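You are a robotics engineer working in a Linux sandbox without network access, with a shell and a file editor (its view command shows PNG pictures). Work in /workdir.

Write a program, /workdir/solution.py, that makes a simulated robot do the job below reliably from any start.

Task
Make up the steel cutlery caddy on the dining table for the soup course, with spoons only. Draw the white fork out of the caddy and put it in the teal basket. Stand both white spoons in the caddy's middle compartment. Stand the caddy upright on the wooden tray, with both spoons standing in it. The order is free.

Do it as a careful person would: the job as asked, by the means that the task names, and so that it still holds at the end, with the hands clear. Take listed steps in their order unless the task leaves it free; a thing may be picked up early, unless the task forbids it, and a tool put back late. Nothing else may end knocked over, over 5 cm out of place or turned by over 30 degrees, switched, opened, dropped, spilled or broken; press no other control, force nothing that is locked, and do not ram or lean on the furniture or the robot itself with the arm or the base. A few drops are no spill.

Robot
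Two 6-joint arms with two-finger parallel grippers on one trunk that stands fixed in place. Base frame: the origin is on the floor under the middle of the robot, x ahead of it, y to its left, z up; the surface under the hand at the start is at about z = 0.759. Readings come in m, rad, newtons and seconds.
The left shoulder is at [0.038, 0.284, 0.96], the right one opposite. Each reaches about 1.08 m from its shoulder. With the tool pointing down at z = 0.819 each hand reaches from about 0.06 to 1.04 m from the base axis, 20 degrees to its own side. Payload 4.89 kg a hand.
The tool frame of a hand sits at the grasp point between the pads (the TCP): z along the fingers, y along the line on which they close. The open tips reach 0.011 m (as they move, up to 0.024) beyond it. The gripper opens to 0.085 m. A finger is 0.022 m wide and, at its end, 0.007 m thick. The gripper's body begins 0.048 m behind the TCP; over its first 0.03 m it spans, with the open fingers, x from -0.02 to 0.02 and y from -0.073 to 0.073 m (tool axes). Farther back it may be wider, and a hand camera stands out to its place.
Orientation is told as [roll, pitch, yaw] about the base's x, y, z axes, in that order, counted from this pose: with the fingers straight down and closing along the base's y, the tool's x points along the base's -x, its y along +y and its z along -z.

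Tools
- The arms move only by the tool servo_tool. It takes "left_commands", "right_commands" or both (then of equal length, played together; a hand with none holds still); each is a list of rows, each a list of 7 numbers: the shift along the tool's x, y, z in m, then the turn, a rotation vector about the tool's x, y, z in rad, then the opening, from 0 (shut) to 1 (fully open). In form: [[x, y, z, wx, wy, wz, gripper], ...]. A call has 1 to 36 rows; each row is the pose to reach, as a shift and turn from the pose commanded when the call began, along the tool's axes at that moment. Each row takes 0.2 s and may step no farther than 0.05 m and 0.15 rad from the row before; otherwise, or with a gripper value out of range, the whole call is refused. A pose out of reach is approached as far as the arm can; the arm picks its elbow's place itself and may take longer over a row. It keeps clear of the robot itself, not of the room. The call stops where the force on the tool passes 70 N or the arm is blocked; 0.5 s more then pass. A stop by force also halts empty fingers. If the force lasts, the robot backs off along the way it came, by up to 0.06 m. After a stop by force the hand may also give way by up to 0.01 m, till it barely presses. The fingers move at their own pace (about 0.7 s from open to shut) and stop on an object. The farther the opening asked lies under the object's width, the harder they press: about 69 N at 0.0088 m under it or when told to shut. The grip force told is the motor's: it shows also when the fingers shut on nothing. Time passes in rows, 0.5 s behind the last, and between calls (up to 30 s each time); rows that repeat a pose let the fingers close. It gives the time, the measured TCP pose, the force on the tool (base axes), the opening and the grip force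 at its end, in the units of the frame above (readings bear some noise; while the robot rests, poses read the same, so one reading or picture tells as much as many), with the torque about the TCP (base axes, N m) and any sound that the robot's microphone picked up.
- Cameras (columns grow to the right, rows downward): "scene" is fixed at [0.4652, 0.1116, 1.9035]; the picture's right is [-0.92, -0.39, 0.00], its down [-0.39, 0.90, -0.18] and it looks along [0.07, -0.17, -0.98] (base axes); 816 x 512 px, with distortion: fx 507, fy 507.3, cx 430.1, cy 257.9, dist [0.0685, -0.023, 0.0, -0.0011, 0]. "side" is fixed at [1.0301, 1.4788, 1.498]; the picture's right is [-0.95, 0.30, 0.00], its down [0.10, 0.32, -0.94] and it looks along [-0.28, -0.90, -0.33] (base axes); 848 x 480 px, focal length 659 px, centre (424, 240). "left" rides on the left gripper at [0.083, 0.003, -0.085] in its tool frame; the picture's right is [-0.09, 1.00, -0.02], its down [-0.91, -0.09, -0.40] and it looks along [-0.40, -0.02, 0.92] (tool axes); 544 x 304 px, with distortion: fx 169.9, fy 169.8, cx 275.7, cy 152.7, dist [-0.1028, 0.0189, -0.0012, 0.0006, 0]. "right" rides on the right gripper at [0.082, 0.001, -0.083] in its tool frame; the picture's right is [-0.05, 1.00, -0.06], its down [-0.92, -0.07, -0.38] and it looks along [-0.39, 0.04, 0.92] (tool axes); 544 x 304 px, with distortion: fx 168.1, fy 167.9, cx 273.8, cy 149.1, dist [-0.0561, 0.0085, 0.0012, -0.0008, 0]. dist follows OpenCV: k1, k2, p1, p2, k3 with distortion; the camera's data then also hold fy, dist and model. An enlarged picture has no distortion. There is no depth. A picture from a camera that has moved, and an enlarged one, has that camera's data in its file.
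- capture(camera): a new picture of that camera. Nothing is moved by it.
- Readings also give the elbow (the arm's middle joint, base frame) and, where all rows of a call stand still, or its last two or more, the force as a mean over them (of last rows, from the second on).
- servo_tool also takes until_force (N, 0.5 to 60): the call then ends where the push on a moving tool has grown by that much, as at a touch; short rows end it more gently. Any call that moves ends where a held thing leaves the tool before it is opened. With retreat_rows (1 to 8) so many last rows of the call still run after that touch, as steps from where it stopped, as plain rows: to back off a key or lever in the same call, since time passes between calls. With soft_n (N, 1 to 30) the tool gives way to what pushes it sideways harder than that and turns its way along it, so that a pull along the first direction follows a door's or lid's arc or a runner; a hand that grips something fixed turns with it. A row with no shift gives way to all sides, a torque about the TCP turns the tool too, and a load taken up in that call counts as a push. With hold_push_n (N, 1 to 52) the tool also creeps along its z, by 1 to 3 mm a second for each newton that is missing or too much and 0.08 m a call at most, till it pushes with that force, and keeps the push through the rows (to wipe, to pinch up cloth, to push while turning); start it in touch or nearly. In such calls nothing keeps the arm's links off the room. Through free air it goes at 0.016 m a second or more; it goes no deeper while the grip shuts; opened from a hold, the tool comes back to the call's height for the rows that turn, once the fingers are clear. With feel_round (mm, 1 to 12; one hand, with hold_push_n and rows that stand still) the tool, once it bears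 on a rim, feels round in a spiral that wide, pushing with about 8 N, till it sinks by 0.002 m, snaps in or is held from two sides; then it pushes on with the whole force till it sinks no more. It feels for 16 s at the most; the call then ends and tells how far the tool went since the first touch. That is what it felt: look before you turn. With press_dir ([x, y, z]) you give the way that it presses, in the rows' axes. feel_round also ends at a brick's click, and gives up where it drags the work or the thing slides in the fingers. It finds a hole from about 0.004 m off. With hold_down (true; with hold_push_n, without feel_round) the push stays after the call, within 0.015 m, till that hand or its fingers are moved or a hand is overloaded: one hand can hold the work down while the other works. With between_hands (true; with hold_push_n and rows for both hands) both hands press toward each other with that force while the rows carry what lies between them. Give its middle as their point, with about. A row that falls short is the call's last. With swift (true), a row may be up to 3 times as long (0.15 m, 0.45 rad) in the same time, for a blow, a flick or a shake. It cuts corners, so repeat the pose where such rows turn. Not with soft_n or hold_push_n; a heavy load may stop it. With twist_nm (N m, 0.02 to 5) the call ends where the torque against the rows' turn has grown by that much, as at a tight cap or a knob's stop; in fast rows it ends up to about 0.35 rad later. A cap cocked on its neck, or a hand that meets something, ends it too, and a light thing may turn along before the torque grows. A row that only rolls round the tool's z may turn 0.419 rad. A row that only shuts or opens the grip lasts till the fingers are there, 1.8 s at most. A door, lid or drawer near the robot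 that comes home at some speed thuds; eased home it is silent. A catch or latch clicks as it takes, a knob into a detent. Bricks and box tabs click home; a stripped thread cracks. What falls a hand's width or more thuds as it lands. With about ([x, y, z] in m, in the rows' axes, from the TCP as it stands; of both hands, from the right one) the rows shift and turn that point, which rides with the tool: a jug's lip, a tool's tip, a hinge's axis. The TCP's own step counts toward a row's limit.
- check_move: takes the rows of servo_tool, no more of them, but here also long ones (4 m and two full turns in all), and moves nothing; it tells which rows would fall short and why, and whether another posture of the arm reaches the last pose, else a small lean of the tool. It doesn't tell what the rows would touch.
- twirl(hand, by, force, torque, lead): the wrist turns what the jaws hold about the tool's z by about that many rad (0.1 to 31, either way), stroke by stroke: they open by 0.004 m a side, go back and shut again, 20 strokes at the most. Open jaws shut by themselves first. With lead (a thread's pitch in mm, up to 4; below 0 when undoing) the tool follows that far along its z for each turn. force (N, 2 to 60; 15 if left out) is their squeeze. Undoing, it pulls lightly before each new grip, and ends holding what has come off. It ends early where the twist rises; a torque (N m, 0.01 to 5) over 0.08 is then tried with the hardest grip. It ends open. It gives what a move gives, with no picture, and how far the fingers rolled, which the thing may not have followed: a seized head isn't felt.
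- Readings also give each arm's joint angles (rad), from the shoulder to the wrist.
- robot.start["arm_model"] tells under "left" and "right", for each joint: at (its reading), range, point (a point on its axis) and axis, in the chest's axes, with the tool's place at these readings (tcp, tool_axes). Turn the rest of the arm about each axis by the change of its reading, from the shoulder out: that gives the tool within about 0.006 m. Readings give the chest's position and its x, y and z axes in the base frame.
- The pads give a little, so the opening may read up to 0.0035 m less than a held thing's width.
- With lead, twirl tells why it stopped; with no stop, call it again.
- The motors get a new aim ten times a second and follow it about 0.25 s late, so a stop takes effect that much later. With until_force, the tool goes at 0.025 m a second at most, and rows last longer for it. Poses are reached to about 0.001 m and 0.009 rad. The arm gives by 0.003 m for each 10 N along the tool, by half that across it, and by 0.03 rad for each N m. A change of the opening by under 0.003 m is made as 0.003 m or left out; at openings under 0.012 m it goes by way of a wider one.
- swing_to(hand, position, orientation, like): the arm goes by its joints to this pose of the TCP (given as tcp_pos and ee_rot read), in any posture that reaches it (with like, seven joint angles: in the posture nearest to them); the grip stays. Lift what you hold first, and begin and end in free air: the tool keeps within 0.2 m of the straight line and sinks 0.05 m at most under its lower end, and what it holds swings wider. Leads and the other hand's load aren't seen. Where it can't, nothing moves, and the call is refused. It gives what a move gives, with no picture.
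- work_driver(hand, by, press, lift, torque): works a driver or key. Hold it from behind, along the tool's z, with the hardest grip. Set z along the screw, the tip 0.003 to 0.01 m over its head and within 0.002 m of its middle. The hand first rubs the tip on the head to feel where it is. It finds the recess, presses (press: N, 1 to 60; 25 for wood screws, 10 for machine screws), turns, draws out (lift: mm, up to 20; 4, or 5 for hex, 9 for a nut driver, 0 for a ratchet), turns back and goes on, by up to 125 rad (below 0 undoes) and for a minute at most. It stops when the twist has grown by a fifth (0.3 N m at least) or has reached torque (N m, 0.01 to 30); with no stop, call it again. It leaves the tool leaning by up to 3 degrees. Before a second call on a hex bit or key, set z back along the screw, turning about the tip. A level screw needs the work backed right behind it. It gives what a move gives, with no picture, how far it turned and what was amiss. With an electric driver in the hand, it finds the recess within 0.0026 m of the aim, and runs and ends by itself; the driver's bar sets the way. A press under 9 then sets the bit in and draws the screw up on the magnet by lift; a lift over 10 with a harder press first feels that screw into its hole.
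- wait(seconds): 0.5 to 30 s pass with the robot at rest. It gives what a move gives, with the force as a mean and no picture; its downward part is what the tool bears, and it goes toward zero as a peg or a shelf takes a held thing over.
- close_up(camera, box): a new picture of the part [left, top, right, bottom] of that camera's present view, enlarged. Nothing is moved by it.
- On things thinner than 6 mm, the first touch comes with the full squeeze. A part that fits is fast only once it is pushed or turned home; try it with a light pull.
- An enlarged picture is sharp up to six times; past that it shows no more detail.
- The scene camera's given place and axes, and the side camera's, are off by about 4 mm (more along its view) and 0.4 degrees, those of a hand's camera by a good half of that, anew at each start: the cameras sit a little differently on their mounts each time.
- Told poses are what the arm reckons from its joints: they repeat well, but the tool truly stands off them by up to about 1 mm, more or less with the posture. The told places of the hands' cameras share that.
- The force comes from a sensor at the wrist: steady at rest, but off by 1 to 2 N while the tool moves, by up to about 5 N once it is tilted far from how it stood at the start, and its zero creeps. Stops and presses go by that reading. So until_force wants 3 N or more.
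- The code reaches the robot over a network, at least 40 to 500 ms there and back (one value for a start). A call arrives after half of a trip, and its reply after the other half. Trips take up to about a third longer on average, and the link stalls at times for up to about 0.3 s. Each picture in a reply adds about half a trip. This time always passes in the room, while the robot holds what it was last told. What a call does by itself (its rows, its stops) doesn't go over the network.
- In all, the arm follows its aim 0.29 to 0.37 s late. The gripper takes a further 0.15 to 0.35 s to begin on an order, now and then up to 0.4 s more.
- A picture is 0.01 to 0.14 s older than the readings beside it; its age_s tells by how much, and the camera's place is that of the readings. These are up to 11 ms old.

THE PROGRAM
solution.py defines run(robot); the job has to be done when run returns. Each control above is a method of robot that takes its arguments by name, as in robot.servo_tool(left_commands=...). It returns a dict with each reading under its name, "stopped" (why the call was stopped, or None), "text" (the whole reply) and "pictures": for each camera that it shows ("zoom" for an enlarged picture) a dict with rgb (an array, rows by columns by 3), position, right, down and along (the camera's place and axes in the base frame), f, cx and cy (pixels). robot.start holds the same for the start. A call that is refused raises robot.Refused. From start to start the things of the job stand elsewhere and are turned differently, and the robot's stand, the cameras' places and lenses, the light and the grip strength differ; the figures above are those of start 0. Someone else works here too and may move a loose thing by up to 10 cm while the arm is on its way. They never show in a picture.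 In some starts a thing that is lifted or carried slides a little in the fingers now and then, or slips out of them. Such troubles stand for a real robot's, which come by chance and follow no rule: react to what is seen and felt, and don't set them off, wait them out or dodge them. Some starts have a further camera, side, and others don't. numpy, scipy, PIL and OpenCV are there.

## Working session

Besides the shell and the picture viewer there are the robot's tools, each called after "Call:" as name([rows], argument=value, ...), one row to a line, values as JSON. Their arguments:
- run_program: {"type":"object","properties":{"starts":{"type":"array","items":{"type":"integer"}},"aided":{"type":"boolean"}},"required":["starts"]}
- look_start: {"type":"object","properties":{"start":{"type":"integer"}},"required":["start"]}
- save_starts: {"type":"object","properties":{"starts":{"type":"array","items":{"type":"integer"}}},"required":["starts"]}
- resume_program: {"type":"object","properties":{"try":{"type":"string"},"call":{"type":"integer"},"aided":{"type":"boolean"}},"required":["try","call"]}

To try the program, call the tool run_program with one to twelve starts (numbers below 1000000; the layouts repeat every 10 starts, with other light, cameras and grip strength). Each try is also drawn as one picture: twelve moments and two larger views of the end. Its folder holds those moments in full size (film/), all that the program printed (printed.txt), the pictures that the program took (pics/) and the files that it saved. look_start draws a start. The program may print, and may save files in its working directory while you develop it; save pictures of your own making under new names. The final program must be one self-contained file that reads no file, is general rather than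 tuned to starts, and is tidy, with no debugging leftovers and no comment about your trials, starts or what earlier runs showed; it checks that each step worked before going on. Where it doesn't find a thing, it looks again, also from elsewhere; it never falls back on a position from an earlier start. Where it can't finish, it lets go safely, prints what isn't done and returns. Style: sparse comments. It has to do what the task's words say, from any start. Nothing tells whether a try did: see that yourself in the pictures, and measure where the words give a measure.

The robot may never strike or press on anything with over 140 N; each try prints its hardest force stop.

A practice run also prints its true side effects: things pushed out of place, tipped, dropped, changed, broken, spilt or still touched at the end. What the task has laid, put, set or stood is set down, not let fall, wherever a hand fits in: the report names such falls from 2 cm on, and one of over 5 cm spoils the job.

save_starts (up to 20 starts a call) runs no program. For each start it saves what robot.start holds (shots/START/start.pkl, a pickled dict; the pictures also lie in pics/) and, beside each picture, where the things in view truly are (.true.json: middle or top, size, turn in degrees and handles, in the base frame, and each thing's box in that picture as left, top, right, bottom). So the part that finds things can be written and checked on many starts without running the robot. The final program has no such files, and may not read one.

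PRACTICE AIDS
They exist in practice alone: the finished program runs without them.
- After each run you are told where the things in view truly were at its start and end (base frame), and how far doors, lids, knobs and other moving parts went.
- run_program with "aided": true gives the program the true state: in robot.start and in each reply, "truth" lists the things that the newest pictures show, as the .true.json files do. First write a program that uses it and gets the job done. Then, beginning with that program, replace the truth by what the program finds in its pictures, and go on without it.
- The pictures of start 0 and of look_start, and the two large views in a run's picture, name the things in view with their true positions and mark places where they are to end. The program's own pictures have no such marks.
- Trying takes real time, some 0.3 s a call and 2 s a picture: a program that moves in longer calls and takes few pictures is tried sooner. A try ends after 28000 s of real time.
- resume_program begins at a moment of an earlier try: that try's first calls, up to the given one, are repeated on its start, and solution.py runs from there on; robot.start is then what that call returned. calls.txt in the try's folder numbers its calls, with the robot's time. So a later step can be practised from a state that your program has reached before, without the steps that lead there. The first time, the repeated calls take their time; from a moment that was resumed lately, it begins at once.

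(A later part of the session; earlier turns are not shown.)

```bash
cd /workdir && ls && wc -l src/*.py && cat build.sh show.sh && cat src/head.py src/things.py
```

```text
__pycache__
build.sh
mont.py
pics
runs
shots
show.sh
solution.py
sp.py
src
src_v0
start0
t1.py
t2.py
t3.py
t4.py
t5.py
truth.py
util.py
v
  137 src/arm.py
   51 src/dbg.py
   28 src/e1.py
   60 src/e2.py
   66 src/e3.py
   38 src/e4.py
  215 src/find.py
   82 src/head.py
  471 src/job.py
  165 src/plan.py
  280 src/things.py
  209 src/view.py
 1802 total
#!/bin/sh
cd /workdir; cat src/head.py src/things.py src/view.py src/find.py src/arm.py src/plan.py src/job.py src/dbg.py $@ > solution.py; python3 -m py_compile solution.py
#!/bin/sh
grep -v -E "${2:-survey tray|survey basket|survey caddy|track |caddy share|calibrate}" runs/$1/out.txt | sed -E 's/ +/ /g; s/(\.[0-9]{4})[0-9]+/\1/g; s/np.float64//g; s/\. /\ /g; s/\.\]/]/g' | cut -c1-${3:-200}
"""Make up the cutlery caddy: fork into the basket, spoons into the middle compartment, caddy onto the tray."""
import functools
import itertools
from collections import Counter, namedtuple

import cv2
import numpy as np
from scipy import ndimage
from scipy.spatial.transform import Rotation

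UP = np.array([0.0, 0.0, 1.0])
FINGERS_DOWN = np.diag([-1.0, 1.0, -1.0])
FULL_OPEN = 0.085
TABLE_HEIGHT = 0.76
rad = np.radians


class Setback(Exception):
    """A step did not work out; the table has to be looked over again."""


# ---------------------------------------------------------------- geometry

def unit(v):
    return v / (np.linalg.norm(v, axis=-1, keepdims=True) + 1e-12)


def turn(vector):
    return cv2.Rodrigues(np.asarray(vector, float))[0]


def turn_vector(matrix):
    return Rotation.from_matrix(matrix).as_rotvec()


def wrap(angle):
    return (angle + np.pi) % (2 * np.pi) - np.pi


def heading(angle):
    return np.array([np.cos(angle), np.sin(angle), 0.0])


def pose(position=(0, 0, 0), axes=np.eye(3)):
    out = np.eye(4)
    out[:3, :3], out[:3, 3] = axes, position
    return out


def flat_pose(x, y, z, yaw):
    return pose((x, y, z), turn(UP * yaw))


def yaw_of(frame):
    return np.arctan2(frame[1, 0], frame[0, 0])


def inverse(frame):
    return pose(-frame[:3, 3] @ frame[:3, :3], frame[:3, :3].T)


def apply(frame, points):
    return np.asarray(points) @ frame[:3, :3].T + frame[:3, 3]


def shifted(frame, shift):
    return pose(frame[:3, 3] + shift, frame[:3, :3])


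def backed(tool, distance):
    return shifted(tool, -distance * tool[:3, 2])


def tool_axes(yaw, lean=(0, 0, 0)):
    return turn(lean) @ turn(UP * yaw) @ FINGERS_DOWN


def yaw_and_lean(axes):
    hinge = np.array([axes[1, 2], -axes[0, 2], 0.0])
    lean = unit(hinge) * np.arctan2(np.linalg.norm(hinge), -axes[2, 2])
    return yaw_of(turn(-lean) @ axes @ FINGERS_DOWN), lean


def chain(start, end, radius, count):
    """Balls (x, y, z, radius) along a line."""
    return np.column_stack([np.linspace(start, end, count), np.full(count, radius)])


def place_balls(frame, balls):
    return np.column_stack([apply(frame, balls[:, :3]), balls[:, 3]])


def lowest(balls):
    return np.min(balls[:, 2] - balls[:, 3])


def gap(thing, balls):
    return np.min(thing.distance(balls[:, :3]) - balls[:, 3])


def beyond(*overhangs):
    """Signed distance to a block, from how far a point lies past each of its faces."""
    overhangs = np.array(overhangs)
    return np.linalg.norm(np.maximum(overhangs, 0), axis=0) + np.minimum(overhangs.max(axis=0), 0)


# ---------------------------------------------------------------- the things

def brightness(rgb):
    return rgb.mean(axis=-1)


def colour_balance(rgb, more, less):
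    return 100 * (rgb[..., more] - rgb[..., less]) / (rgb[..., more] + rgb[..., less] + 12)


class Vessel:
    """An open box. Its frame lies at the middle of its foot, x along its length."""

    SIGNED, CONTRAST = True, 2.0

    def __init__(self, frame, size=None):
        self.frame = frame
        self.size = np.array(self.SIZE if size is None else size)

    def at(self, frame):
        return type(self)(frame, self.size)

    def outside(self, local):
        """How far points of its own frame lie outside its outline, seen from above."""
        half = self.size / 2 - self.CORNER
        return beyond(np.abs(local[..., 0]) - half[0], np.abs(local[..., 1]) - half[1]) - self.CORNER

    def covers(self, points, margin=0.0):
        return self.outside(apply(inverse(self.frame), points)) < margin

    def rim_height(self, local):
        return np.full(len(local), self.size[2])

    def distance(self, points):
        local = apply(inverse(self.frame), points)
        outside = self.outside(local)
        return beyond(np.abs(outside + self.WALL / 2) - self.WALL / 2, local[:, 2] - self.rim_height(local))

    def rim(self, count=96, inset=0.0):
        """Points round the rim in its own frame, counter-clockwise."""
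        half, radius = self.size / 2 - self.CORNER, self.CORNER - inset
        path = np.array([half * np.sign(heading(rad(quarter + 45))) + radius * heading(rad(quarter + step))
                         for quarter in range(0, 360, 90) for step in range(0, 91, 10)])
        points = resample(path, count)
        points[:, 2] = self.rim_height(points)
        return points

    def outline(self, eye):
        """Where its colour ends as seen from the eye: at the rim, or lower on the walls that face the eye."""
        top, low = self.rim(), self.rim(inset=self.LIP)
        low[:, 2] = self.size[2] - self.SKIRT
        along = tangents(top * (1, 1, 0))
        outward = np.cross(along, UP)
        sight = apply(inverse(self.frame), eye) - top
        facing = np.sum(outward * sight, axis=1) / sight[:, 2] > self.LIP / self.SKIRT
        return np.where(facing[:, None], low, top), along

    def corners(self, margin=0.0, low=0.0, high=0.0):
        half = self.size / 2 + margin
        box = itertools.product((-half[0], half[0]), (-half[1], half[1]), (low, self.size[2] + high))
        return apply(self.frame, list(box))

    def strayed(self, other):
        return np.linalg.norm(self.corners() - self.at(other.frame).corners(), axis=1).max()


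class Caddy(Vessel):
    NAME = "caddy"
    SIZE, CORNER, WALL, FLOOR, SKIRT, LIP = (0.184, 0.090, 0.125), 0.022, 0.0045, 0.009, 0.006, 0.0
    DIVIDER, DIVIDER_DROP = 0.0285, 0.012
    CARRIED_AT, BERTH = (0.07, 0.09, 0.145), 0.025

    @staticmethod
    def tint(rgb):
        grey = brightness(rgb)
        return -60 * np.sqrt(np.maximum(grey / np.percentile(grey, 92), 0.12))

    @staticmethod
    def mask(rgb):
        grey = brightness(rgb)
        return grey < 0.2 * np.percentile(grey[::4, ::4], 90)

    def distance(self, points):
        local = apply(inverse(self.frame), points)
        divider = beyond(np.abs(np.abs(local[:, 0]) - self.DIVIDER) - 0.0015, np.abs(local[:, 1]) - self.size[1] / 2,
                         local[:, 2] - self.size[2] + self.DIVIDER_DROP)
        return np.minimum(super().distance(points), divider)

    def compartment(self, local):
        """-1 or 1 for the ends, 0 for the middle."""
        return np.sign(local[..., 0]) * (np.abs(local[..., 0]) > self.DIVIDER)

    def shows(self, local, eye):
        """Whether points of its own frame can be seen from the eye, past its walls and dividers."""
        sight = apply(inverse(self.frame), eye) - local
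        sight = sight / sight[..., 2:]
        depth = self.size[2] - local[..., 2:]
        through_rim = (depth[..., 0] < 0) | (self.outside(local + sight * depth) < -self.WALL)
        over_dividers = local + sight * np.maximum(depth - self.DIVIDER_DROP, 0)
        return through_rim & (self.compartment(over_dividers) == self.compartment(local))

    def balls(self):
        ring = self.rim(48, 0.005)[:, :2]
        return np.array([[*p, z, 0.005] for z in np.linspace(0.005, self.size[2] - 0.005, 4) for p in ring])


class Basket(Vessel):
    NAME = "basket"
    SIZE, CORNER, WALL, FLOOR, SKIRT, LIP = (0.208, 0.128, 0.115), 0.019, 0.0065, 0.004, 0.112, 0.004

    @staticmethod
    def tint(rgb):
        return np.clip(colour_balance(rgb, 1, 0), 0, 32)

    @staticmethod
    def mask(rgb):
        return (Basket.tint(rgb) > 14) & (rgb[..., 2] > 0.8 * rgb[..., 1]) & (rgb[..., 2] < 1.55 * rgb[..., 1])


class Tray(Vessel):
    NAME = "tray"
    SIZE, CORNER, WALL, FLOOR, SKIRT, LIP = (0.46, 0.305, 0.04), 0.002, 0.011, 0.009, 0.04, 0.0
    HANDLE = 0.018

    @staticmethod
    def tint(rgb):
        return np.clip(colour_balance(rgb, 0, 2), 0, 24)

    @staticmethod
    def mask(rgb):
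        return Tray.tint(rgb) > 16

    def rim_height(self, local):
        at_end = np.abs(local[:, 0]) > self.size[0] / 2 - 0.05
        return self.size[2] + self.HANDLE * at_end * np.clip((self.size[1] / 2 - np.abs(local[:, 1])) / 0.07, 0, 1)


def resample(path, count):
    """Evenly spaced points on a closed path."""
    path = np.vstack([path, path[:1]])
    length = np.concatenate([[0], np.cumsum(np.linalg.norm(np.diff(path, axis=0), axis=1))])
    marks = np.linspace(0, length[-1], count, endpoint=False)
    return np.column_stack([np.interp(marks, length, column) for column in path.T])


def tangents(path):
    return unit(np.roll(path, -1, axis=0) - np.roll(path, 1, axis=0))


class Piece:
    """A piece of cutlery. Its frame lies under the end of its handle, x towards its head, z out of its hollow side.

    EDGE is half of its outline and ARCH the height of that outline, both in mm from the handle's end.
    """

    SIGNED, CONTRAST = False, 0.3
    CARRIED_AT, BERTH = (0.18, 0.195, 0.145), 0.008
    tint = staticmethod(brightness)

    def __init__(self, frame, match=0.0):
        self.frame, self.match = frame, match

    def at(self, frame):
        return type(self)(frame, self.match)

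    @classmethod
    def spine(cls, along):
        along = np.asarray(along)
        return np.stack([along, 0 * along, np.interp(along, *np.transpose(cls.ARCH) / 1000)], axis=-1)

    @classmethod
    def width(cls, along):
        edge = np.array(cls.EDGE) / 1000
        return 2 * np.interp(along, *edge[:edge[:, 0].argmax() + 1].T)

    @classmethod
    @functools.lru_cache(maxsize=None)
    def outline(cls, count=140):
        half = np.array(cls.EDGE) / 1000
        flat = resample(np.vstack([half, half[::-1] * (1, -1)]), count)
        points = cls.spine(flat[:, 0]) + np.outer(flat[:, 1], (0, 1, 0))
        return points, tangents(points)

    @classmethod
    @functools.lru_cache(maxsize=None)
    def face(cls):
        """Points spread over its neck and head, and the share of that area for which each stands."""
        along, across = np.repeat(np.linspace(0.08, cls.LENGTH - 0.003, 15), 4), np.tile((-0.4, -0.13, 0.13, 0.4), 15)
        width = cls.width(along)
        return cls.spine(along) + np.outer(across * width, (0, 1, 0)), width / width.sum()

    @classmethod
    def balls(cls):
        keel = chain((cls.HEAD - 0.008, 0, 0.0015), (cls.HEAD + 0.008, 0, 0.0015), 0.0012, 4)
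        return np.vstack([np.column_stack([cls.outline(70)[0], np.full(70, 0.0012)]), keel])

    @classmethod
    def face_down(cls):
        """Its frame when it lies hollow side down, in the frame that it has hollow side up."""
        axes = turn((0, cls.FACE_DOWN_SLOPE, 0)) @ np.diag([1.0, -1.0, -1.0])
        return pose((0, 0, 0.0012 - (cls.outline()[0] @ axes[2]).min()), axes)

    def point(self, along):
        return apply(self.frame, self.spine(along))

    def points(self, count=40):
        return apply(self.frame, self.outline(count)[0])

    def distance(self, points):
        local = apply(inverse(self.frame), points)
        along = np.clip(local[:, 0], 0, self.LENGTH)
        off = np.abs(local - self.spine(along))
        return beyond(off[:, 0], off[:, 1] - self.width(along) / 2, off[:, 2] - 0.0015)


class Spoon(Piece):
    NAME = "spoon"
    LENGTH, HEAD, FACE_DOWN_SLOPE = 0.157, 0.130, -0.097
    EDGE = ((0, 0), (1.5, 3.5), (4, 5.4), (8, 6.3), (15, 6.4), (35, 6), (60, 5), (85, 3.9), (98, 4), (103, 4.7),
            (107, 7.5), (112, 12), (116, 14.3), (120, 15.8), (125, 16.8), (130, 17.1), (138, 16.2), (146, 13),
            (153, 7.8), (156, 3.5), (157, 0))
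    ARCH = ((0, 1.2), (16, 2), (41, 4.8), (66, 7.9), (85, 9.6), (97, 9.7), (106, 9.1), (130, 10), (157, 11.1))


class Fork(Piece):
    NAME = "fork"
    LENGTH, HEAD, FACE_DOWN_SLOPE = 0.164, 0.130, -0.088
    EDGE = ((0, 0), (1.5, 3.8), (4, 5.7), (9, 6.6), (15, 6.7), (35, 6.2), (60, 5), (85, 3.7), (95, 3.7), (103, 4.6),
            (108, 7.2), (114, 10.2), (121, 11.9), (130, 12.3), (140, 11.7), (152, 10.7), (164, 8.7), (150, 7.2),
            (128, 7.3), (128, 5.6), (150, 4.8), (164, 2.8), (150, 1.1), (128, 0.8))
    ARCH = ((0, 1.8), (30, 3.7), (60, 7.3), (85, 9.4), (97, 9.1), (105, 6.4), (118, 4), (128, 3.4), (140, 3.6),
            (153, 5.8), (164, 10.7))


def tip_reach(opening):
    """How far the finger tips stand out beyond the TCP."""
    return np.sqrt(0.057 ** 2 - (opening / 2 - 0.006) ** 2) - 0.033


@functools.lru_cache(maxsize=None)
def hand_balls(opening):
    """The gripper and its camera as balls in the tool frame."""
    half, tip = opening / 2, tip_reach(opening)
    knuckle = [np.interp(opening, (0, 0.035, 0.085), v) for v in ((0.056, 0.061, 0.063), (-0.064, -0.073, -0.088))]
    finger = [chain((x, half + 0.0035, tip - inset), (x, half + 0.0035, tip - 0.036), 0.0035, 8)
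              for x, inset in ((0.0025, 0.0035), (0.0075, 0.004))]
    finger += [chain((0.004, half + 0.009, tip - 0.011), (0.004, half + 0.009, tip - 0.04), 0.0045, 6),
               chain((0.007, half + 0.007, tip - 0.045), (0.007, half + 0.026, tip - 0.051), 0.006, 4),
               chain((0.01, half + 0.007, tip - 0.052), (0.014, 0.013, -0.077), 0.0065, 7),
               chain((0.009, half + 0.026, tip - 0.051), (0.009, *knuckle), 0.007, 13),
               chain((0, 0.01, -0.064), (0, 0.027, -0.083), 0.015, 3)]
    body = [[*(0.0275 * heading(a) - 0.112 * UP), 0.01] for a in np.arange(0, 6.2, 0.45)]
    return np.vstack([np.vstack(finger) * (x, y, 1, 1) for x in (1, -1) for y in (1, -1)] + [
        body, chain((0, 0, -0.14), (0, 0, -0.26), 0.041, 7), chain((-0.04, 0, -0.097), (-0.04, 0, -0.107), 0.023, 2),
        chain((0.045, 0, -0.118), (0.065, 0, -0.108), 0.009, 3), [[0.081, 0, -0.1, 0.022]]])
```

```bash
cd /workdir && cat src/view.py src/find.py
```

```text
# ---------------------------------------------------------------- pictures

class View:
    """A picture without distortion, with the place of its camera."""

    DIRECTIONS = 16

    def __init__(self, rgb, eye, axes, focal, centre, clear=None):
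        self.rgb, self.eye, self.axes, self.focal, self.centre = rgb, eye, axes, focal, np.asarray(centre, float)
        self.shape = np.array(rgb.shape[1::-1])
        self.clear = np.ones(rgb.shape[:2], np.uint8) if clear is None else clear
        self.maps = {}

    @classmethod
    def of(cls, picture):
        axes = np.column_stack([picture[k] for k in ("right", "down", "along")])
        return cls(np.asarray(picture["rgb"], np.float32), np.array(picture["position"]), axes, picture["f"],
                   (picture["cx"] - 0.5, picture["cy"] - 0.5))

    def project(self, points):
        local = (points - self.eye) @ self.axes
        return self.centre + self.focal * local[..., :2] / np.maximum(local[..., 2:], 0.01)

    def holds(self, pixels):
        return np.all((pixels >= 1) & (pixels <= self.shape - 2), axis=-1) & (self.sample(self.clear, pixels) > 0)

    def sample(self, image, pixels):
        pixels = np.rint(np.clip(pixels, 0, self.shape - 1)).astype(int)
        return image[pixels[..., 1], pixels[..., 0]]

    def cover(self, balls):
        """Mark what these balls hide."""
        depths = (balls[:, :3] - self.eye) @ self.axes[:, 2]
        for (x, y), depth, radius in zip(self.project(balls[:, :3]), depths, balls[:, 3]):
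            if depth > 2 * radius + 0.01:
                cv2.circle(self.clear, (int(x), int(y)), int((radius + 0.001) * self.focal / depth), 0, -1)

    def pixel_size(self, point):
        return abs((point - self.eye) @ self.axes[:, 2]) / self.focal

    def colours(self, points):
        """The colours at a grid of points, and which of the points are in view."""
        pixels = self.project(points).astype(np.float32)
        return cv2.remap(self.rgb, pixels, None, cv2.INTER_LINEAR, borderMode=cv2.BORDER_REPLICATE), self.holds(pixels)

    def crop(self, points, margin):
        pixels, pad = self.project(points), margin / self.pixel_size(points.mean(axis=0))
        low = np.clip(pixels.min(axis=0) - pad, 0, self.shape - 16).astype(int)
        high = np.clip(pixels.max(axis=0) + pad, low + 16, self.shape).astype(int)
        box = np.s_[low[1]:high[1], low[0]:high[0]]
        return View(self.rgb[box], self.eye, self.axes, self.focal, self.centre - low, self.clear[box])

    def moved(self, motion):
        return View(self.rgb, apply(motion, self.eye), motion[:3, :3] @ self.axes, self.focal, self.centre, self.clear)

    def edge_distances(self, kind):
        """For each direction of falling tint, the distance in pixels to the nearest such edge."""
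        if kind.tint not in self.maps:
            image = cv2.GaussianBlur(kind.tint(self.rgb).astype(np.float32), (0, 0), 1.0)
            dx, dy = (cv2.Sobel(image, cv2.CV_32F, i, 1 - i) / 8 for i in (1, 0))
            level = max(3.6 * np.median(np.append(np.hypot(dx, dy)[self.clear > 0], 0)), kind.CONTRAST)
            edges = cv2.Canny((100 * dx).astype(np.int16), (100 * dy).astype(np.int16), 60 * level, 100 * level,
                              L2gradient=True)
            rows, columns = np.nonzero(edges)
            angle = np.arctan2(-dy[rows, columns], -dx[rows, columns])
            maps = []
            for k in range(self.DIRECTIONS if kind.SIGNED else self.DIRECTIONS // 2):
                agree = np.cos(angle - 2 * np.pi * k / self.DIRECTIONS)
                keep = (agree if kind.SIGNED else np.abs(agree)) > np.cos(2 * np.pi / self.DIRECTIONS)
                blank = np.ones(edges.shape, np.uint8)
                blank[rows[keep], columns[keep]] = 0
                maps.append(np.minimum(cv2.distanceTransform(blank, cv2.DIST_L2, 3), 500))
            self.maps[kind.tint] = np.array(maps)
        return self.maps[kind.tint]

    def edge_match(self, kind, points, along, slop):
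        """How well each outline point lies on an edge (0..1), and how much outline it stands for in the picture."""
        pixels = self.project(points)
        step = self.project(points + 0.001 * along) - pixels
        maps = self.edge_distances(kind)
        direction = np.rint(np.arctan2(step[..., 0], -step[..., 1]) * self.DIRECTIONS / (2 * np.pi)).astype(int)
        seen = self.holds(pixels)
        pixels = np.clip(pixels, 0, self.shape - 2)
        column, row = np.moveaxis(pixels.astype(int), -1, 0)
        right, down = np.moveaxis(pixels % 1, -1, 0)
        flat, at = maps.ravel(), (direction % len(maps) * self.shape[1] + row) * self.shape[0] + column
        upper, lower = (flat[i] * (1 - right) + flat[i + 1] * right for i in (at, at + self.shape[0]))
        size = self.pixel_size(points.reshape(-1, 3)[0])
        match = 1 / (1 + ((upper * (1 - down) + lower * down) / max(slop / size, 1.6)) ** 2)
        return match, seen * np.hypot(step[..., 0], step[..., 1]) * size / 0.001

    def visible(self, points):
        return 1.0

    def whiteness(self, kind, frames):
        return 0.0


class Peek(View):
    """A view into the caddy, in the caddy's own frame, where cutlery shows white on black."""

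    def __init__(self, view, caddy):
        view = view.crop(caddy.corners(low=0.1, high=0.04), 0.015).moved(inverse(caddy.frame))
        super().__init__(view.rgb, view.eye, view.axes, view.focal, view.centre, view.clear)
        self.caddy = caddy.at(np.eye(4))
        self.step = self.pixel_size(UP * caddy.size[2])
        grey = cv2.GaussianBlur(brightness(self.rgb), (0, 0), 1.0)
        grey /= np.percentile(grey, 97)
        inside = self.filled(caddy.rim(inset=0.003)) * self.clear
        white = cv2.morphologyEx(inside * (grey > 0.36), cv2.MORPH_OPEN, self.brush(0.0045))
        self.content = white.astype(float) - inside * (grey < 0.2)
        self.unclaimed = np.ones_like(inside)

    def crop(self, points, margin):
        return self

    def brush(self, width):
        return cv2.getStructuringElement(cv2.MORPH_ELLIPSE, (int(width / self.step) | 1,) * 2)

    def filled(self, outline):
        return cv2.fillPoly(np.zeros(self.shape[::-1], np.uint8), [np.rint(self.project(outline)).astype(np.int32)], 1)

    def claim(self, pieces):
        """Leave out of account what these pieces cover."""
        self.unclaimed[:] = 1
        for piece in pieces:
            self.unclaimed *= 1 - cv2.dilate(self.filled(piece.points(140)), self.brush(0.005))

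    def unclaimed_white(self):
        return np.sum(self.unclaimed * (self.content > 0)) * self.step ** 2

    def visible(self, points):
        lit = np.clip(points[..., 2] / 0.1, 0.2, 1) ** 2
        return lit * self.caddy.shows(points, self.eye) * self.sample(self.unclaimed, self.project(points))

    def whiteness(self, kind, frames):
        face, area = kind.face()
        points = spread_out(frames, face, face)[0]
        facing = np.abs(np.sum(unit(self.eye - points) * frames[:, None, :3, 2], axis=-1))
        return (self.sample(self.content, self.project(points)) * self.visible(points) * np.maximum(facing, 0.2)) @ area


class Cameras:
    def __init__(self, robot, arms):
        self.robot, self.arms = robot, {arm.name: arm for arm in arms}
        self.data = robot.start["pictures"]
        self.mounts, self.errors = {}, {}
        for name, picture in self.data.items():
            view = View.of(picture)
            self.mounts[name] = inverse(self.carrier(name)) @ pose(view.eye, view.axes)

    def carrier(self, name):
        return self.arms[name].tool if name in self.arms else np.eye(4)

    def pixels(self, name, points):
        data = self.data[name]
        local = apply(inverse(self.carrier(name) @ self.mounts[name]), points)
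        ray = np.clip(local[:, :2] / np.maximum(local[:, 2:], 0.01), -1.7, 1.7)
        k1, k2 = data.get("dist", (0, 0))[:2]
        square = np.minimum(np.sum(ray ** 2, axis=1, keepdims=True), (data["cx"] / data["f"]) ** 2 * 1.4)
        return (data["cx"], data["cy"]) + data["f"] * ray * (1 + k1 * square + k2 * square ** 2)

    def part(self, name, low, high):
        box = [int(v) for v in (*low, *high)]
        view = View.of(self.robot.close_up(camera=name, box=box)["pictures"]["zoom"])
        view.eye = view.eye + self.carrier(name)[:3, :3] @ self.errors.get(name, np.zeros(3))
        for arm in self.arms.values():
            view.cover(arm.balls(arm.tool, arm.width))
        return view

    def bounds(self, name, points, margin):
        points = np.asarray(points)
        pixels = self.pixels(name, np.vstack([points + s * margin for s in np.vstack([np.eye(3), -np.eye(3)])]))
        shape = np.array(self.data[name]["rgb"].shape[1::-1])
        low, high = np.clip(pixels.min(axis=0), 0, shape), np.clip(pixels.max(axis=0), 0, shape)
        half = np.maximum(high - low, shape / 6) / 2
        middle = np.clip((low + high) / 2, half, shape - half)
        return middle - half, middle + half

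    def close_up(self, name, points, margin=0.015):
        return self.part(name, *self.bounds(name, points, margin))

    def calibrate(self, arm):
        """Correct the place of a hand's camera by its own open fingers."""
        if arm.name not in self.errors and arm.width > FULL_OPEN - 0.001:
            pads = apply(arm.tool, list(itertools.product((-0.011, 0.011), (-0.055, 0.055), (-0.015, 0.012))))
            view = self.close_up(arm.name, pads, 0.005)
            view.clear[:] = 1
            error, share = camera_error(view, arm.tool)
            DBG("calibrate", arm.name, error, share)
            if share > 0.58:
                self.errors[arm.name] = error

    def panorama(self, name):
        """The whole view at twice the detail, joined from four enlarged quarters."""
        data = self.data[name]
        shape = np.array(data["rgb"].shape[1::-1])
        focal, centre = 2 * data["f"], 2 * np.array([data["cx"], data["cy"]])
        total, weight = np.zeros((*2 * shape[::-1], 3), np.float32), np.zeros(2 * shape[::-1], np.float32)
        for corner in itertools.product((0, 0.46), repeat=2):
            tile = self.part(name, shape * corner, shape * corner + 0.54 * shape)
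            scale = focal / tile.focal
            warp = np.column_stack([scale * np.eye(2), centre - scale * tile.centre])
            feather = np.outer(np.bartlett(tile.shape[1]), np.bartlett(tile.shape[0])).astype(np.float32)
            total += cv2.warpAffine(tile.rgb * feather[..., None], warp, tuple(2 * shape))
            weight += cv2.warpAffine(feather, warp, tuple(2 * shape))
        return View(total / (weight[..., None] + 1e-9), tile.eye, tile.axes, focal, centre, np.uint8(weight > 0))


# ---------------------------------------------------------------- finding things

def search(score, spread, slop, rounds=14, count=260, start=None):
    """Maximise score(guesses, slop) with a shrinking cloud of guesses while the tolerated slop narrows."""
    random = np.random.default_rng(0)
    spread = np.asarray(spread, float)
    best = np.zeros(len(spread)) if start is None else start
    mean, shape = best, np.diag(spread)
    for now in np.geomspace(slop, 0.0003, rounds):
        guesses = mean + random.standard_normal((count, len(shape))) @ shape
        guesses[0], guesses[1] = best, mean
        elite = guesses[np.argsort(-score(guesses, now))[:count // 9]]
        best, previous, mean = elite[0], mean, elite.mean(axis=0)
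        shape = np.vstack([1.15 * (elite - (mean + previous) / 2) / np.sqrt(len(elite)), 0.015 * np.diag(spread)])
    return best


def varied(frame, guesses, pivot):
    """The frame shifted by guesses[:, :3] and turned by guesses[:, 3:6] about a pivot, all in its own axes."""
    steps = np.tile(np.eye(4), (len(guesses), 1, 1))
    steps[:, :3, :3] = Rotation.from_rotvec(guesses[:, 3:6]).as_matrix()
    steps[:, :3, 3] = guesses[:, :3] + pivot - steps[:, :3, :3] @ pivot
    return frame @ steps


def spread_out(frames, points, along):
    axes = frames[:, :3, :3].transpose(0, 2, 1)
    return points @ axes + frames[:, None, :3, 3], along @ axes


def fit_vessel(vessel, views, shift=0.008, lift=0.0, spin=0.05, stretch=0.0, tilt=0.0):
    """Lay the vessel's outline on the edges of the views. Gives the vessel and the share of its outline found."""
    views = [view.crop(vessel.corners(), 0.03 + 3 * shift) for view in views]
    outlines = [vessel.outline(view.eye) for view in views]
    spread = np.array([shift, shift, lift, tilt, tilt, spin, stretch, stretch])

    def shares(guesses, slop):
        frames = varied(vessel.frame, guesses, vessel.size * UP)
        scale = np.column_stack([1 + guesses[:, 6:], np.ones(len(guesses))])[:, None]
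        found = seen = 0
        for view, (points, along) in zip(views, outlines):
            match, weight = view.edge_match(vessel, *spread_out(frames, points * scale, along), slop)
            found, seen = found + (match * (weight > 0)).mean(axis=1), seen + (weight > 0).mean(axis=1)
        return found / len(views), seen / len(views)

    def score(guesses, slop):
        found, seen = shares(guesses, slop)
        return found - 0.4 * seen - 0.002 * np.sum((guesses / (spread + 1e-9)) ** 2, axis=1)

    best = search(score, spread, shift)[None]
    found, seen = shares(best, 0.001)
    fitted = type(vessel)(varied(vessel.frame, best, vessel.size * UP)[0], vessel.size * (*1 + best[0, 6:], 1))
    return fitted, found[0] / max(seen[0], 0.4)


def plan_view(view, height, step):
    """The space in reach as seen straight from above: its points, their colours and which are in view."""
    x, y = np.meshgrid(np.arange(0.12, 1.4, step), np.arange(-0.75, 0.75, step))
    points = np.dstack([x, y, np.full(x.shape, height)])
    return (points, *view.colours(points))


def peaks(scores, count, apart):
    scores = scores.copy()
    for _ in range(count):
        row, column = np.unravel_index(scores.argmax(), scores.shape)
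        yield row, column
        cv2.circle(scores, (int(column), int(row)), int(apart), float(scores.min()), -1)


def spot_vessel(vessel, view, level, stretch=0.0):
    """Search a whole view for the vessel, by a patch of its colour and size and then by its outline."""
    step = 0.005
    points, colours, seen = plan_view(view, level + vessel.size[2] - vessel.SKIRT / 3, step)
    patch = np.where(seen, vessel.mask(colours), 0.3).astype(np.float32)
    span = np.arange(-1, 1.001, step / (0.6 * vessel.size[0] + 0.05)) * (0.6 * vessel.size[0] + 0.05)
    around = np.dstack([*np.meshgrid(span, span), np.zeros((len(span),) * 2)])
    yaws, scores = rad(np.arange(0, 180, 7.5)), []
    for yaw in yaws:
        outside = vessel.outside(around @ turn(UP * yaw))
        inner, ring = outside < 0, (outside > 0.01) & (outside < 0.04)
        scores.append(cv2.filter2D(patch, -1, (inner / inner.sum() - ring / ring.sum()).astype(np.float32)))
    best, which = np.max(scores, axis=0), np.argmax(scores, axis=0)
    finds = [(0.0, None)]
    for at in peaks(best, 3, 0.1 / step):
        if best[at] > max(0.35, 0.7 * best.max()):
            guess = vessel.at(flat_pose(*points[at][:2], level, yaws[which[at]]))
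            found, share = fit_vessel(guess, [view], 0.012, 0.0, 0.1, max(stretch, 0.01))
            finds.append((share * best[at], found if stretch else vessel.at(found.frame)))
    score, found = max(finds, key=lambda find: find[0])
    return found if score > 0.25 else None


def piece_evidence(kind, frames, views, slop, count=140):
    """For each frame: how much of the piece is found less how much is missed, and the share of its outline found."""
    points, along = spread_out(frames, *kind.outline(count))
    found = shown = white = 0
    for view in views:
        match, weight = view.edge_match(kind, points, along, slop)
        weight = weight * view.visible(points)
        found, shown = found + (match * weight).mean(axis=1), shown + weight.mean(axis=1)
        white = white + view.whiteness(kind, frames)
    return (found - 0.35 * shown + 0.3 * white) / len(views), found / (shown + 0.02)


def fit_piece(piece, views, shift, spin, pivot=None):
    """Lay the piece's outline on the edges of the views; shift and spin tell how far off it may be, in its own axes."""
    views = [view.crop(piece.points(), 0.025 + 3 * max(shift)) for view in views]
    spread, pivot = np.array([*shift, *spin]), piece.spine(piece.HEAD if pivot is None else pivot)

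    def score(guesses, slop):
        evidence = piece_evidence(piece, varied(piece.frame, guesses, pivot), views, slop)[0]
        return evidence - 0.003 * np.sum((guesses / (spread + 1e-9)) ** 2, axis=1)

    frames = varied(piece.frame, search(score, spread, max(0.003, 0.6 * max(shift)), count=400)[None], pivot)
    return type(piece)(frames[0], piece_evidence(piece, frames, views, 0.0007)[1][0])


def spot_lying(kind, view, level, count):
    """The likeliest places in a whole view where such a piece lies flat."""
    step = 0.0015
    points, colours, seen = plan_view(view, level + 0.007, step)
    maps = View(colours, UP, np.eye(3), 1, (0, 0), np.uint8(seen)).edge_distances(kind)[:, ::2, ::2]
    maps = seen[::2, ::2] / (1 + (maps / 2.2) ** 2)
    maps = np.array([m - cv2.blur(m, (21, 21)) for m in maps])
    pad, (rows, columns) = 32, maps.shape[1:]
    maps = np.pad((100 * maps).astype(np.int16), ((0, 0), (pad, pad), (pad, pad)))
    outline, along = (part[::3] for part in kind.outline(150))
    best, yaws = np.zeros((rows, columns), np.int16), np.zeros((rows, columns))
    for yaw in rad(np.arange(0, 360, 4)):
        offsets = np.rint((outline - (kind.LENGTH / 2, 0, 0)) @ turn(-UP * yaw) / (2 * step)).astype(int) + pad
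        normals = np.arctan2(along[:, 1], along[:, 0]) + yaw + np.pi / 2
        total = np.zeros_like(best)
        for (x, y, _), k in zip(offsets, np.rint(normals * len(maps) / np.pi).astype(int) % len(maps)):
            total += maps[k, y:y + rows, x:x + columns]
        yaws[total > best] = yaw
        best = np.maximum(best, total)
    return [kind(flat_pose(*points[2 * r, 2 * c, :2], level, yaws[r, c]) @ pose((-kind.LENGTH / 2, 0, 0)),
                 best[r, c] / 100 / len(outline)) for r, c in peaks(best, count, 0.02 / step)]


def fit_lying(kind, bed, view, shift=0.006, spin=0.07):
    """The best fit of such a piece lying about this flat frame, on either face."""
    fits = [fit_piece(kind(bed @ face), [view], (shift, shift, 0.0005), (0.04, 0.01, spin), kind.LENGTH / 2)
            for face in (np.eye(4), kind.face_down())]
    return fits[1] if fits[1].match > fits[0].match + 0.02 else fits[0]


def standing_frames(guesses):
    """Frames of a piece in the caddy, from its foot (x, y), its place at the rim's height (x, y) and its roll."""
    count = len(guesses)
    foot = np.column_stack([guesses[:, :2], np.full(count, Caddy.FLOOR)])
    axis = unit(np.column_stack([guesses[:, 2:4], np.full(count, Caddy.SIZE[2])]) - foot)
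    across = unit(np.cross(np.column_stack([np.cos(guesses[:, 4]), np.sin(guesses[:, 4]), np.zeros(count)]), axis))
    frames = np.tile(np.eye(4), (count, 1, 1))
    frames[:, :3] = np.stack([axis, across, np.cross(axis, across), foot], axis=-1)
    return frames


def spot_standing(kind, compartment, peeks):
    """The best fit of such a piece standing head up in one compartment, and the evidence for it."""
    middle, half = np.array([0.059 * compartment, 0] * 2 + [0]), np.array([0.027, 0.04, 0.034, 0.05, np.pi])

    def score(guesses, slop, count=140):
        outside = np.maximum(np.abs(guesses - middle) - half, 0)[:, :4].sum(axis=1)
        return piece_evidence(kind, standing_frames(guesses), peeks, slop, count)[0] - 10 * outside

    guesses = middle + half * np.random.default_rng(0).uniform(-1, 1, (12000, 5))
    white = sum(peek.whiteness(kind, standing_frames(guesses)) for peek in peeks) / len(peeks)
    if white.max() < 0.04:
        return 0.0, None
    guesses = guesses[np.argsort(-white)[:1500]]
    guesses, finds = guesses[np.argsort(-score(guesses, 0.003, 60))], []
    while len(finds) < 5 and len(guesses):
        finds.append(search(score, (0.012, 0.012, 0.004, 0.004, 0.3), 0.003, 12, 200, guesses[0]))
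        apart = np.linalg.norm(guesses[:, 2:4] - guesses[0, 2:4], axis=1)
        guesses = guesses[(apart > 0.014) | (np.abs(wrap(guesses[:, 4] - guesses[0, 4])) > 1.0)]
    frames = standing_frames(np.array(finds))
    evidence, share = piece_evidence(kind, frames, peeks, 0.0007)
    return evidence.max(), kind(frames[evidence.argmax()], share[evidence.argmax()])


def caddy_contents(kinds, peeks):
    """Which of these pieces stand in the caddy, in its own frame: the fewest that account for the white in it."""
    kinds, pieces = list(kinds), []
    while kinds and max(peek.unclaimed_white() for peek in peeks) > 0.009 ** 2:
        finds = [spot_standing(kind, place, peeks) for kind in dict.fromkeys(kinds) for place in (-1, 0, 1)]
        evidence, piece = max(finds, key=lambda find: find[0])
        DBG("contents", [round(p.unclaimed_white() * 1e6) for p in peeks], ["%.2f" % f[0] for f in finds], piece and piece.match)
        if evidence < 0.08:
            break
        pieces.append(piece)
        kinds.remove(type(piece))
        for peek in peeks:
            peek.claim(pieces)
    return pieces


def camera_error(view, tool):
    """The shift, in tool axes, that puts a hand's camera where the open finger pads show it to be."""
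    inner, outer, tip, root = FULL_OPEN / 2, FULL_OPEN / 2 + 0.0072, 0.0113, -0.0262
    lines = np.array([((-0.011, inner, root), (-0.011, inner, tip - 0.004)), ((-0.007, inner, tip), (0.007, inner, tip)),
                      ((0.011, outer, root), (0.011, outer, tip - 0.004)), ((0.011, inner, root), (0.011, outer, root)),
                      ((0.0098, inner, tip - 0.0012), (0.0098, outer, tip - 0.0012)),
                      ((-0.011, inner, root), (0.011, inner, root))])
    lines = np.vstack([lines, lines * (1, -1, 1)])
    points = np.vstack([np.linspace(*line, 12)[1:-1] for line in lines])
    along = np.repeat(unit(lines[:, 1] - lines[:, 0]), 10, axis=0) @ tool[:3, :3].T

    def share(shifts, slop):
        return view.edge_match(Piece, apply(tool, points - shifts[:, None]), along, slop)[0].mean(axis=1)

    best = search(share, [0.003] * 3, 0.001, count=900)
    return best, share(best[None], 0.0)[0]
```

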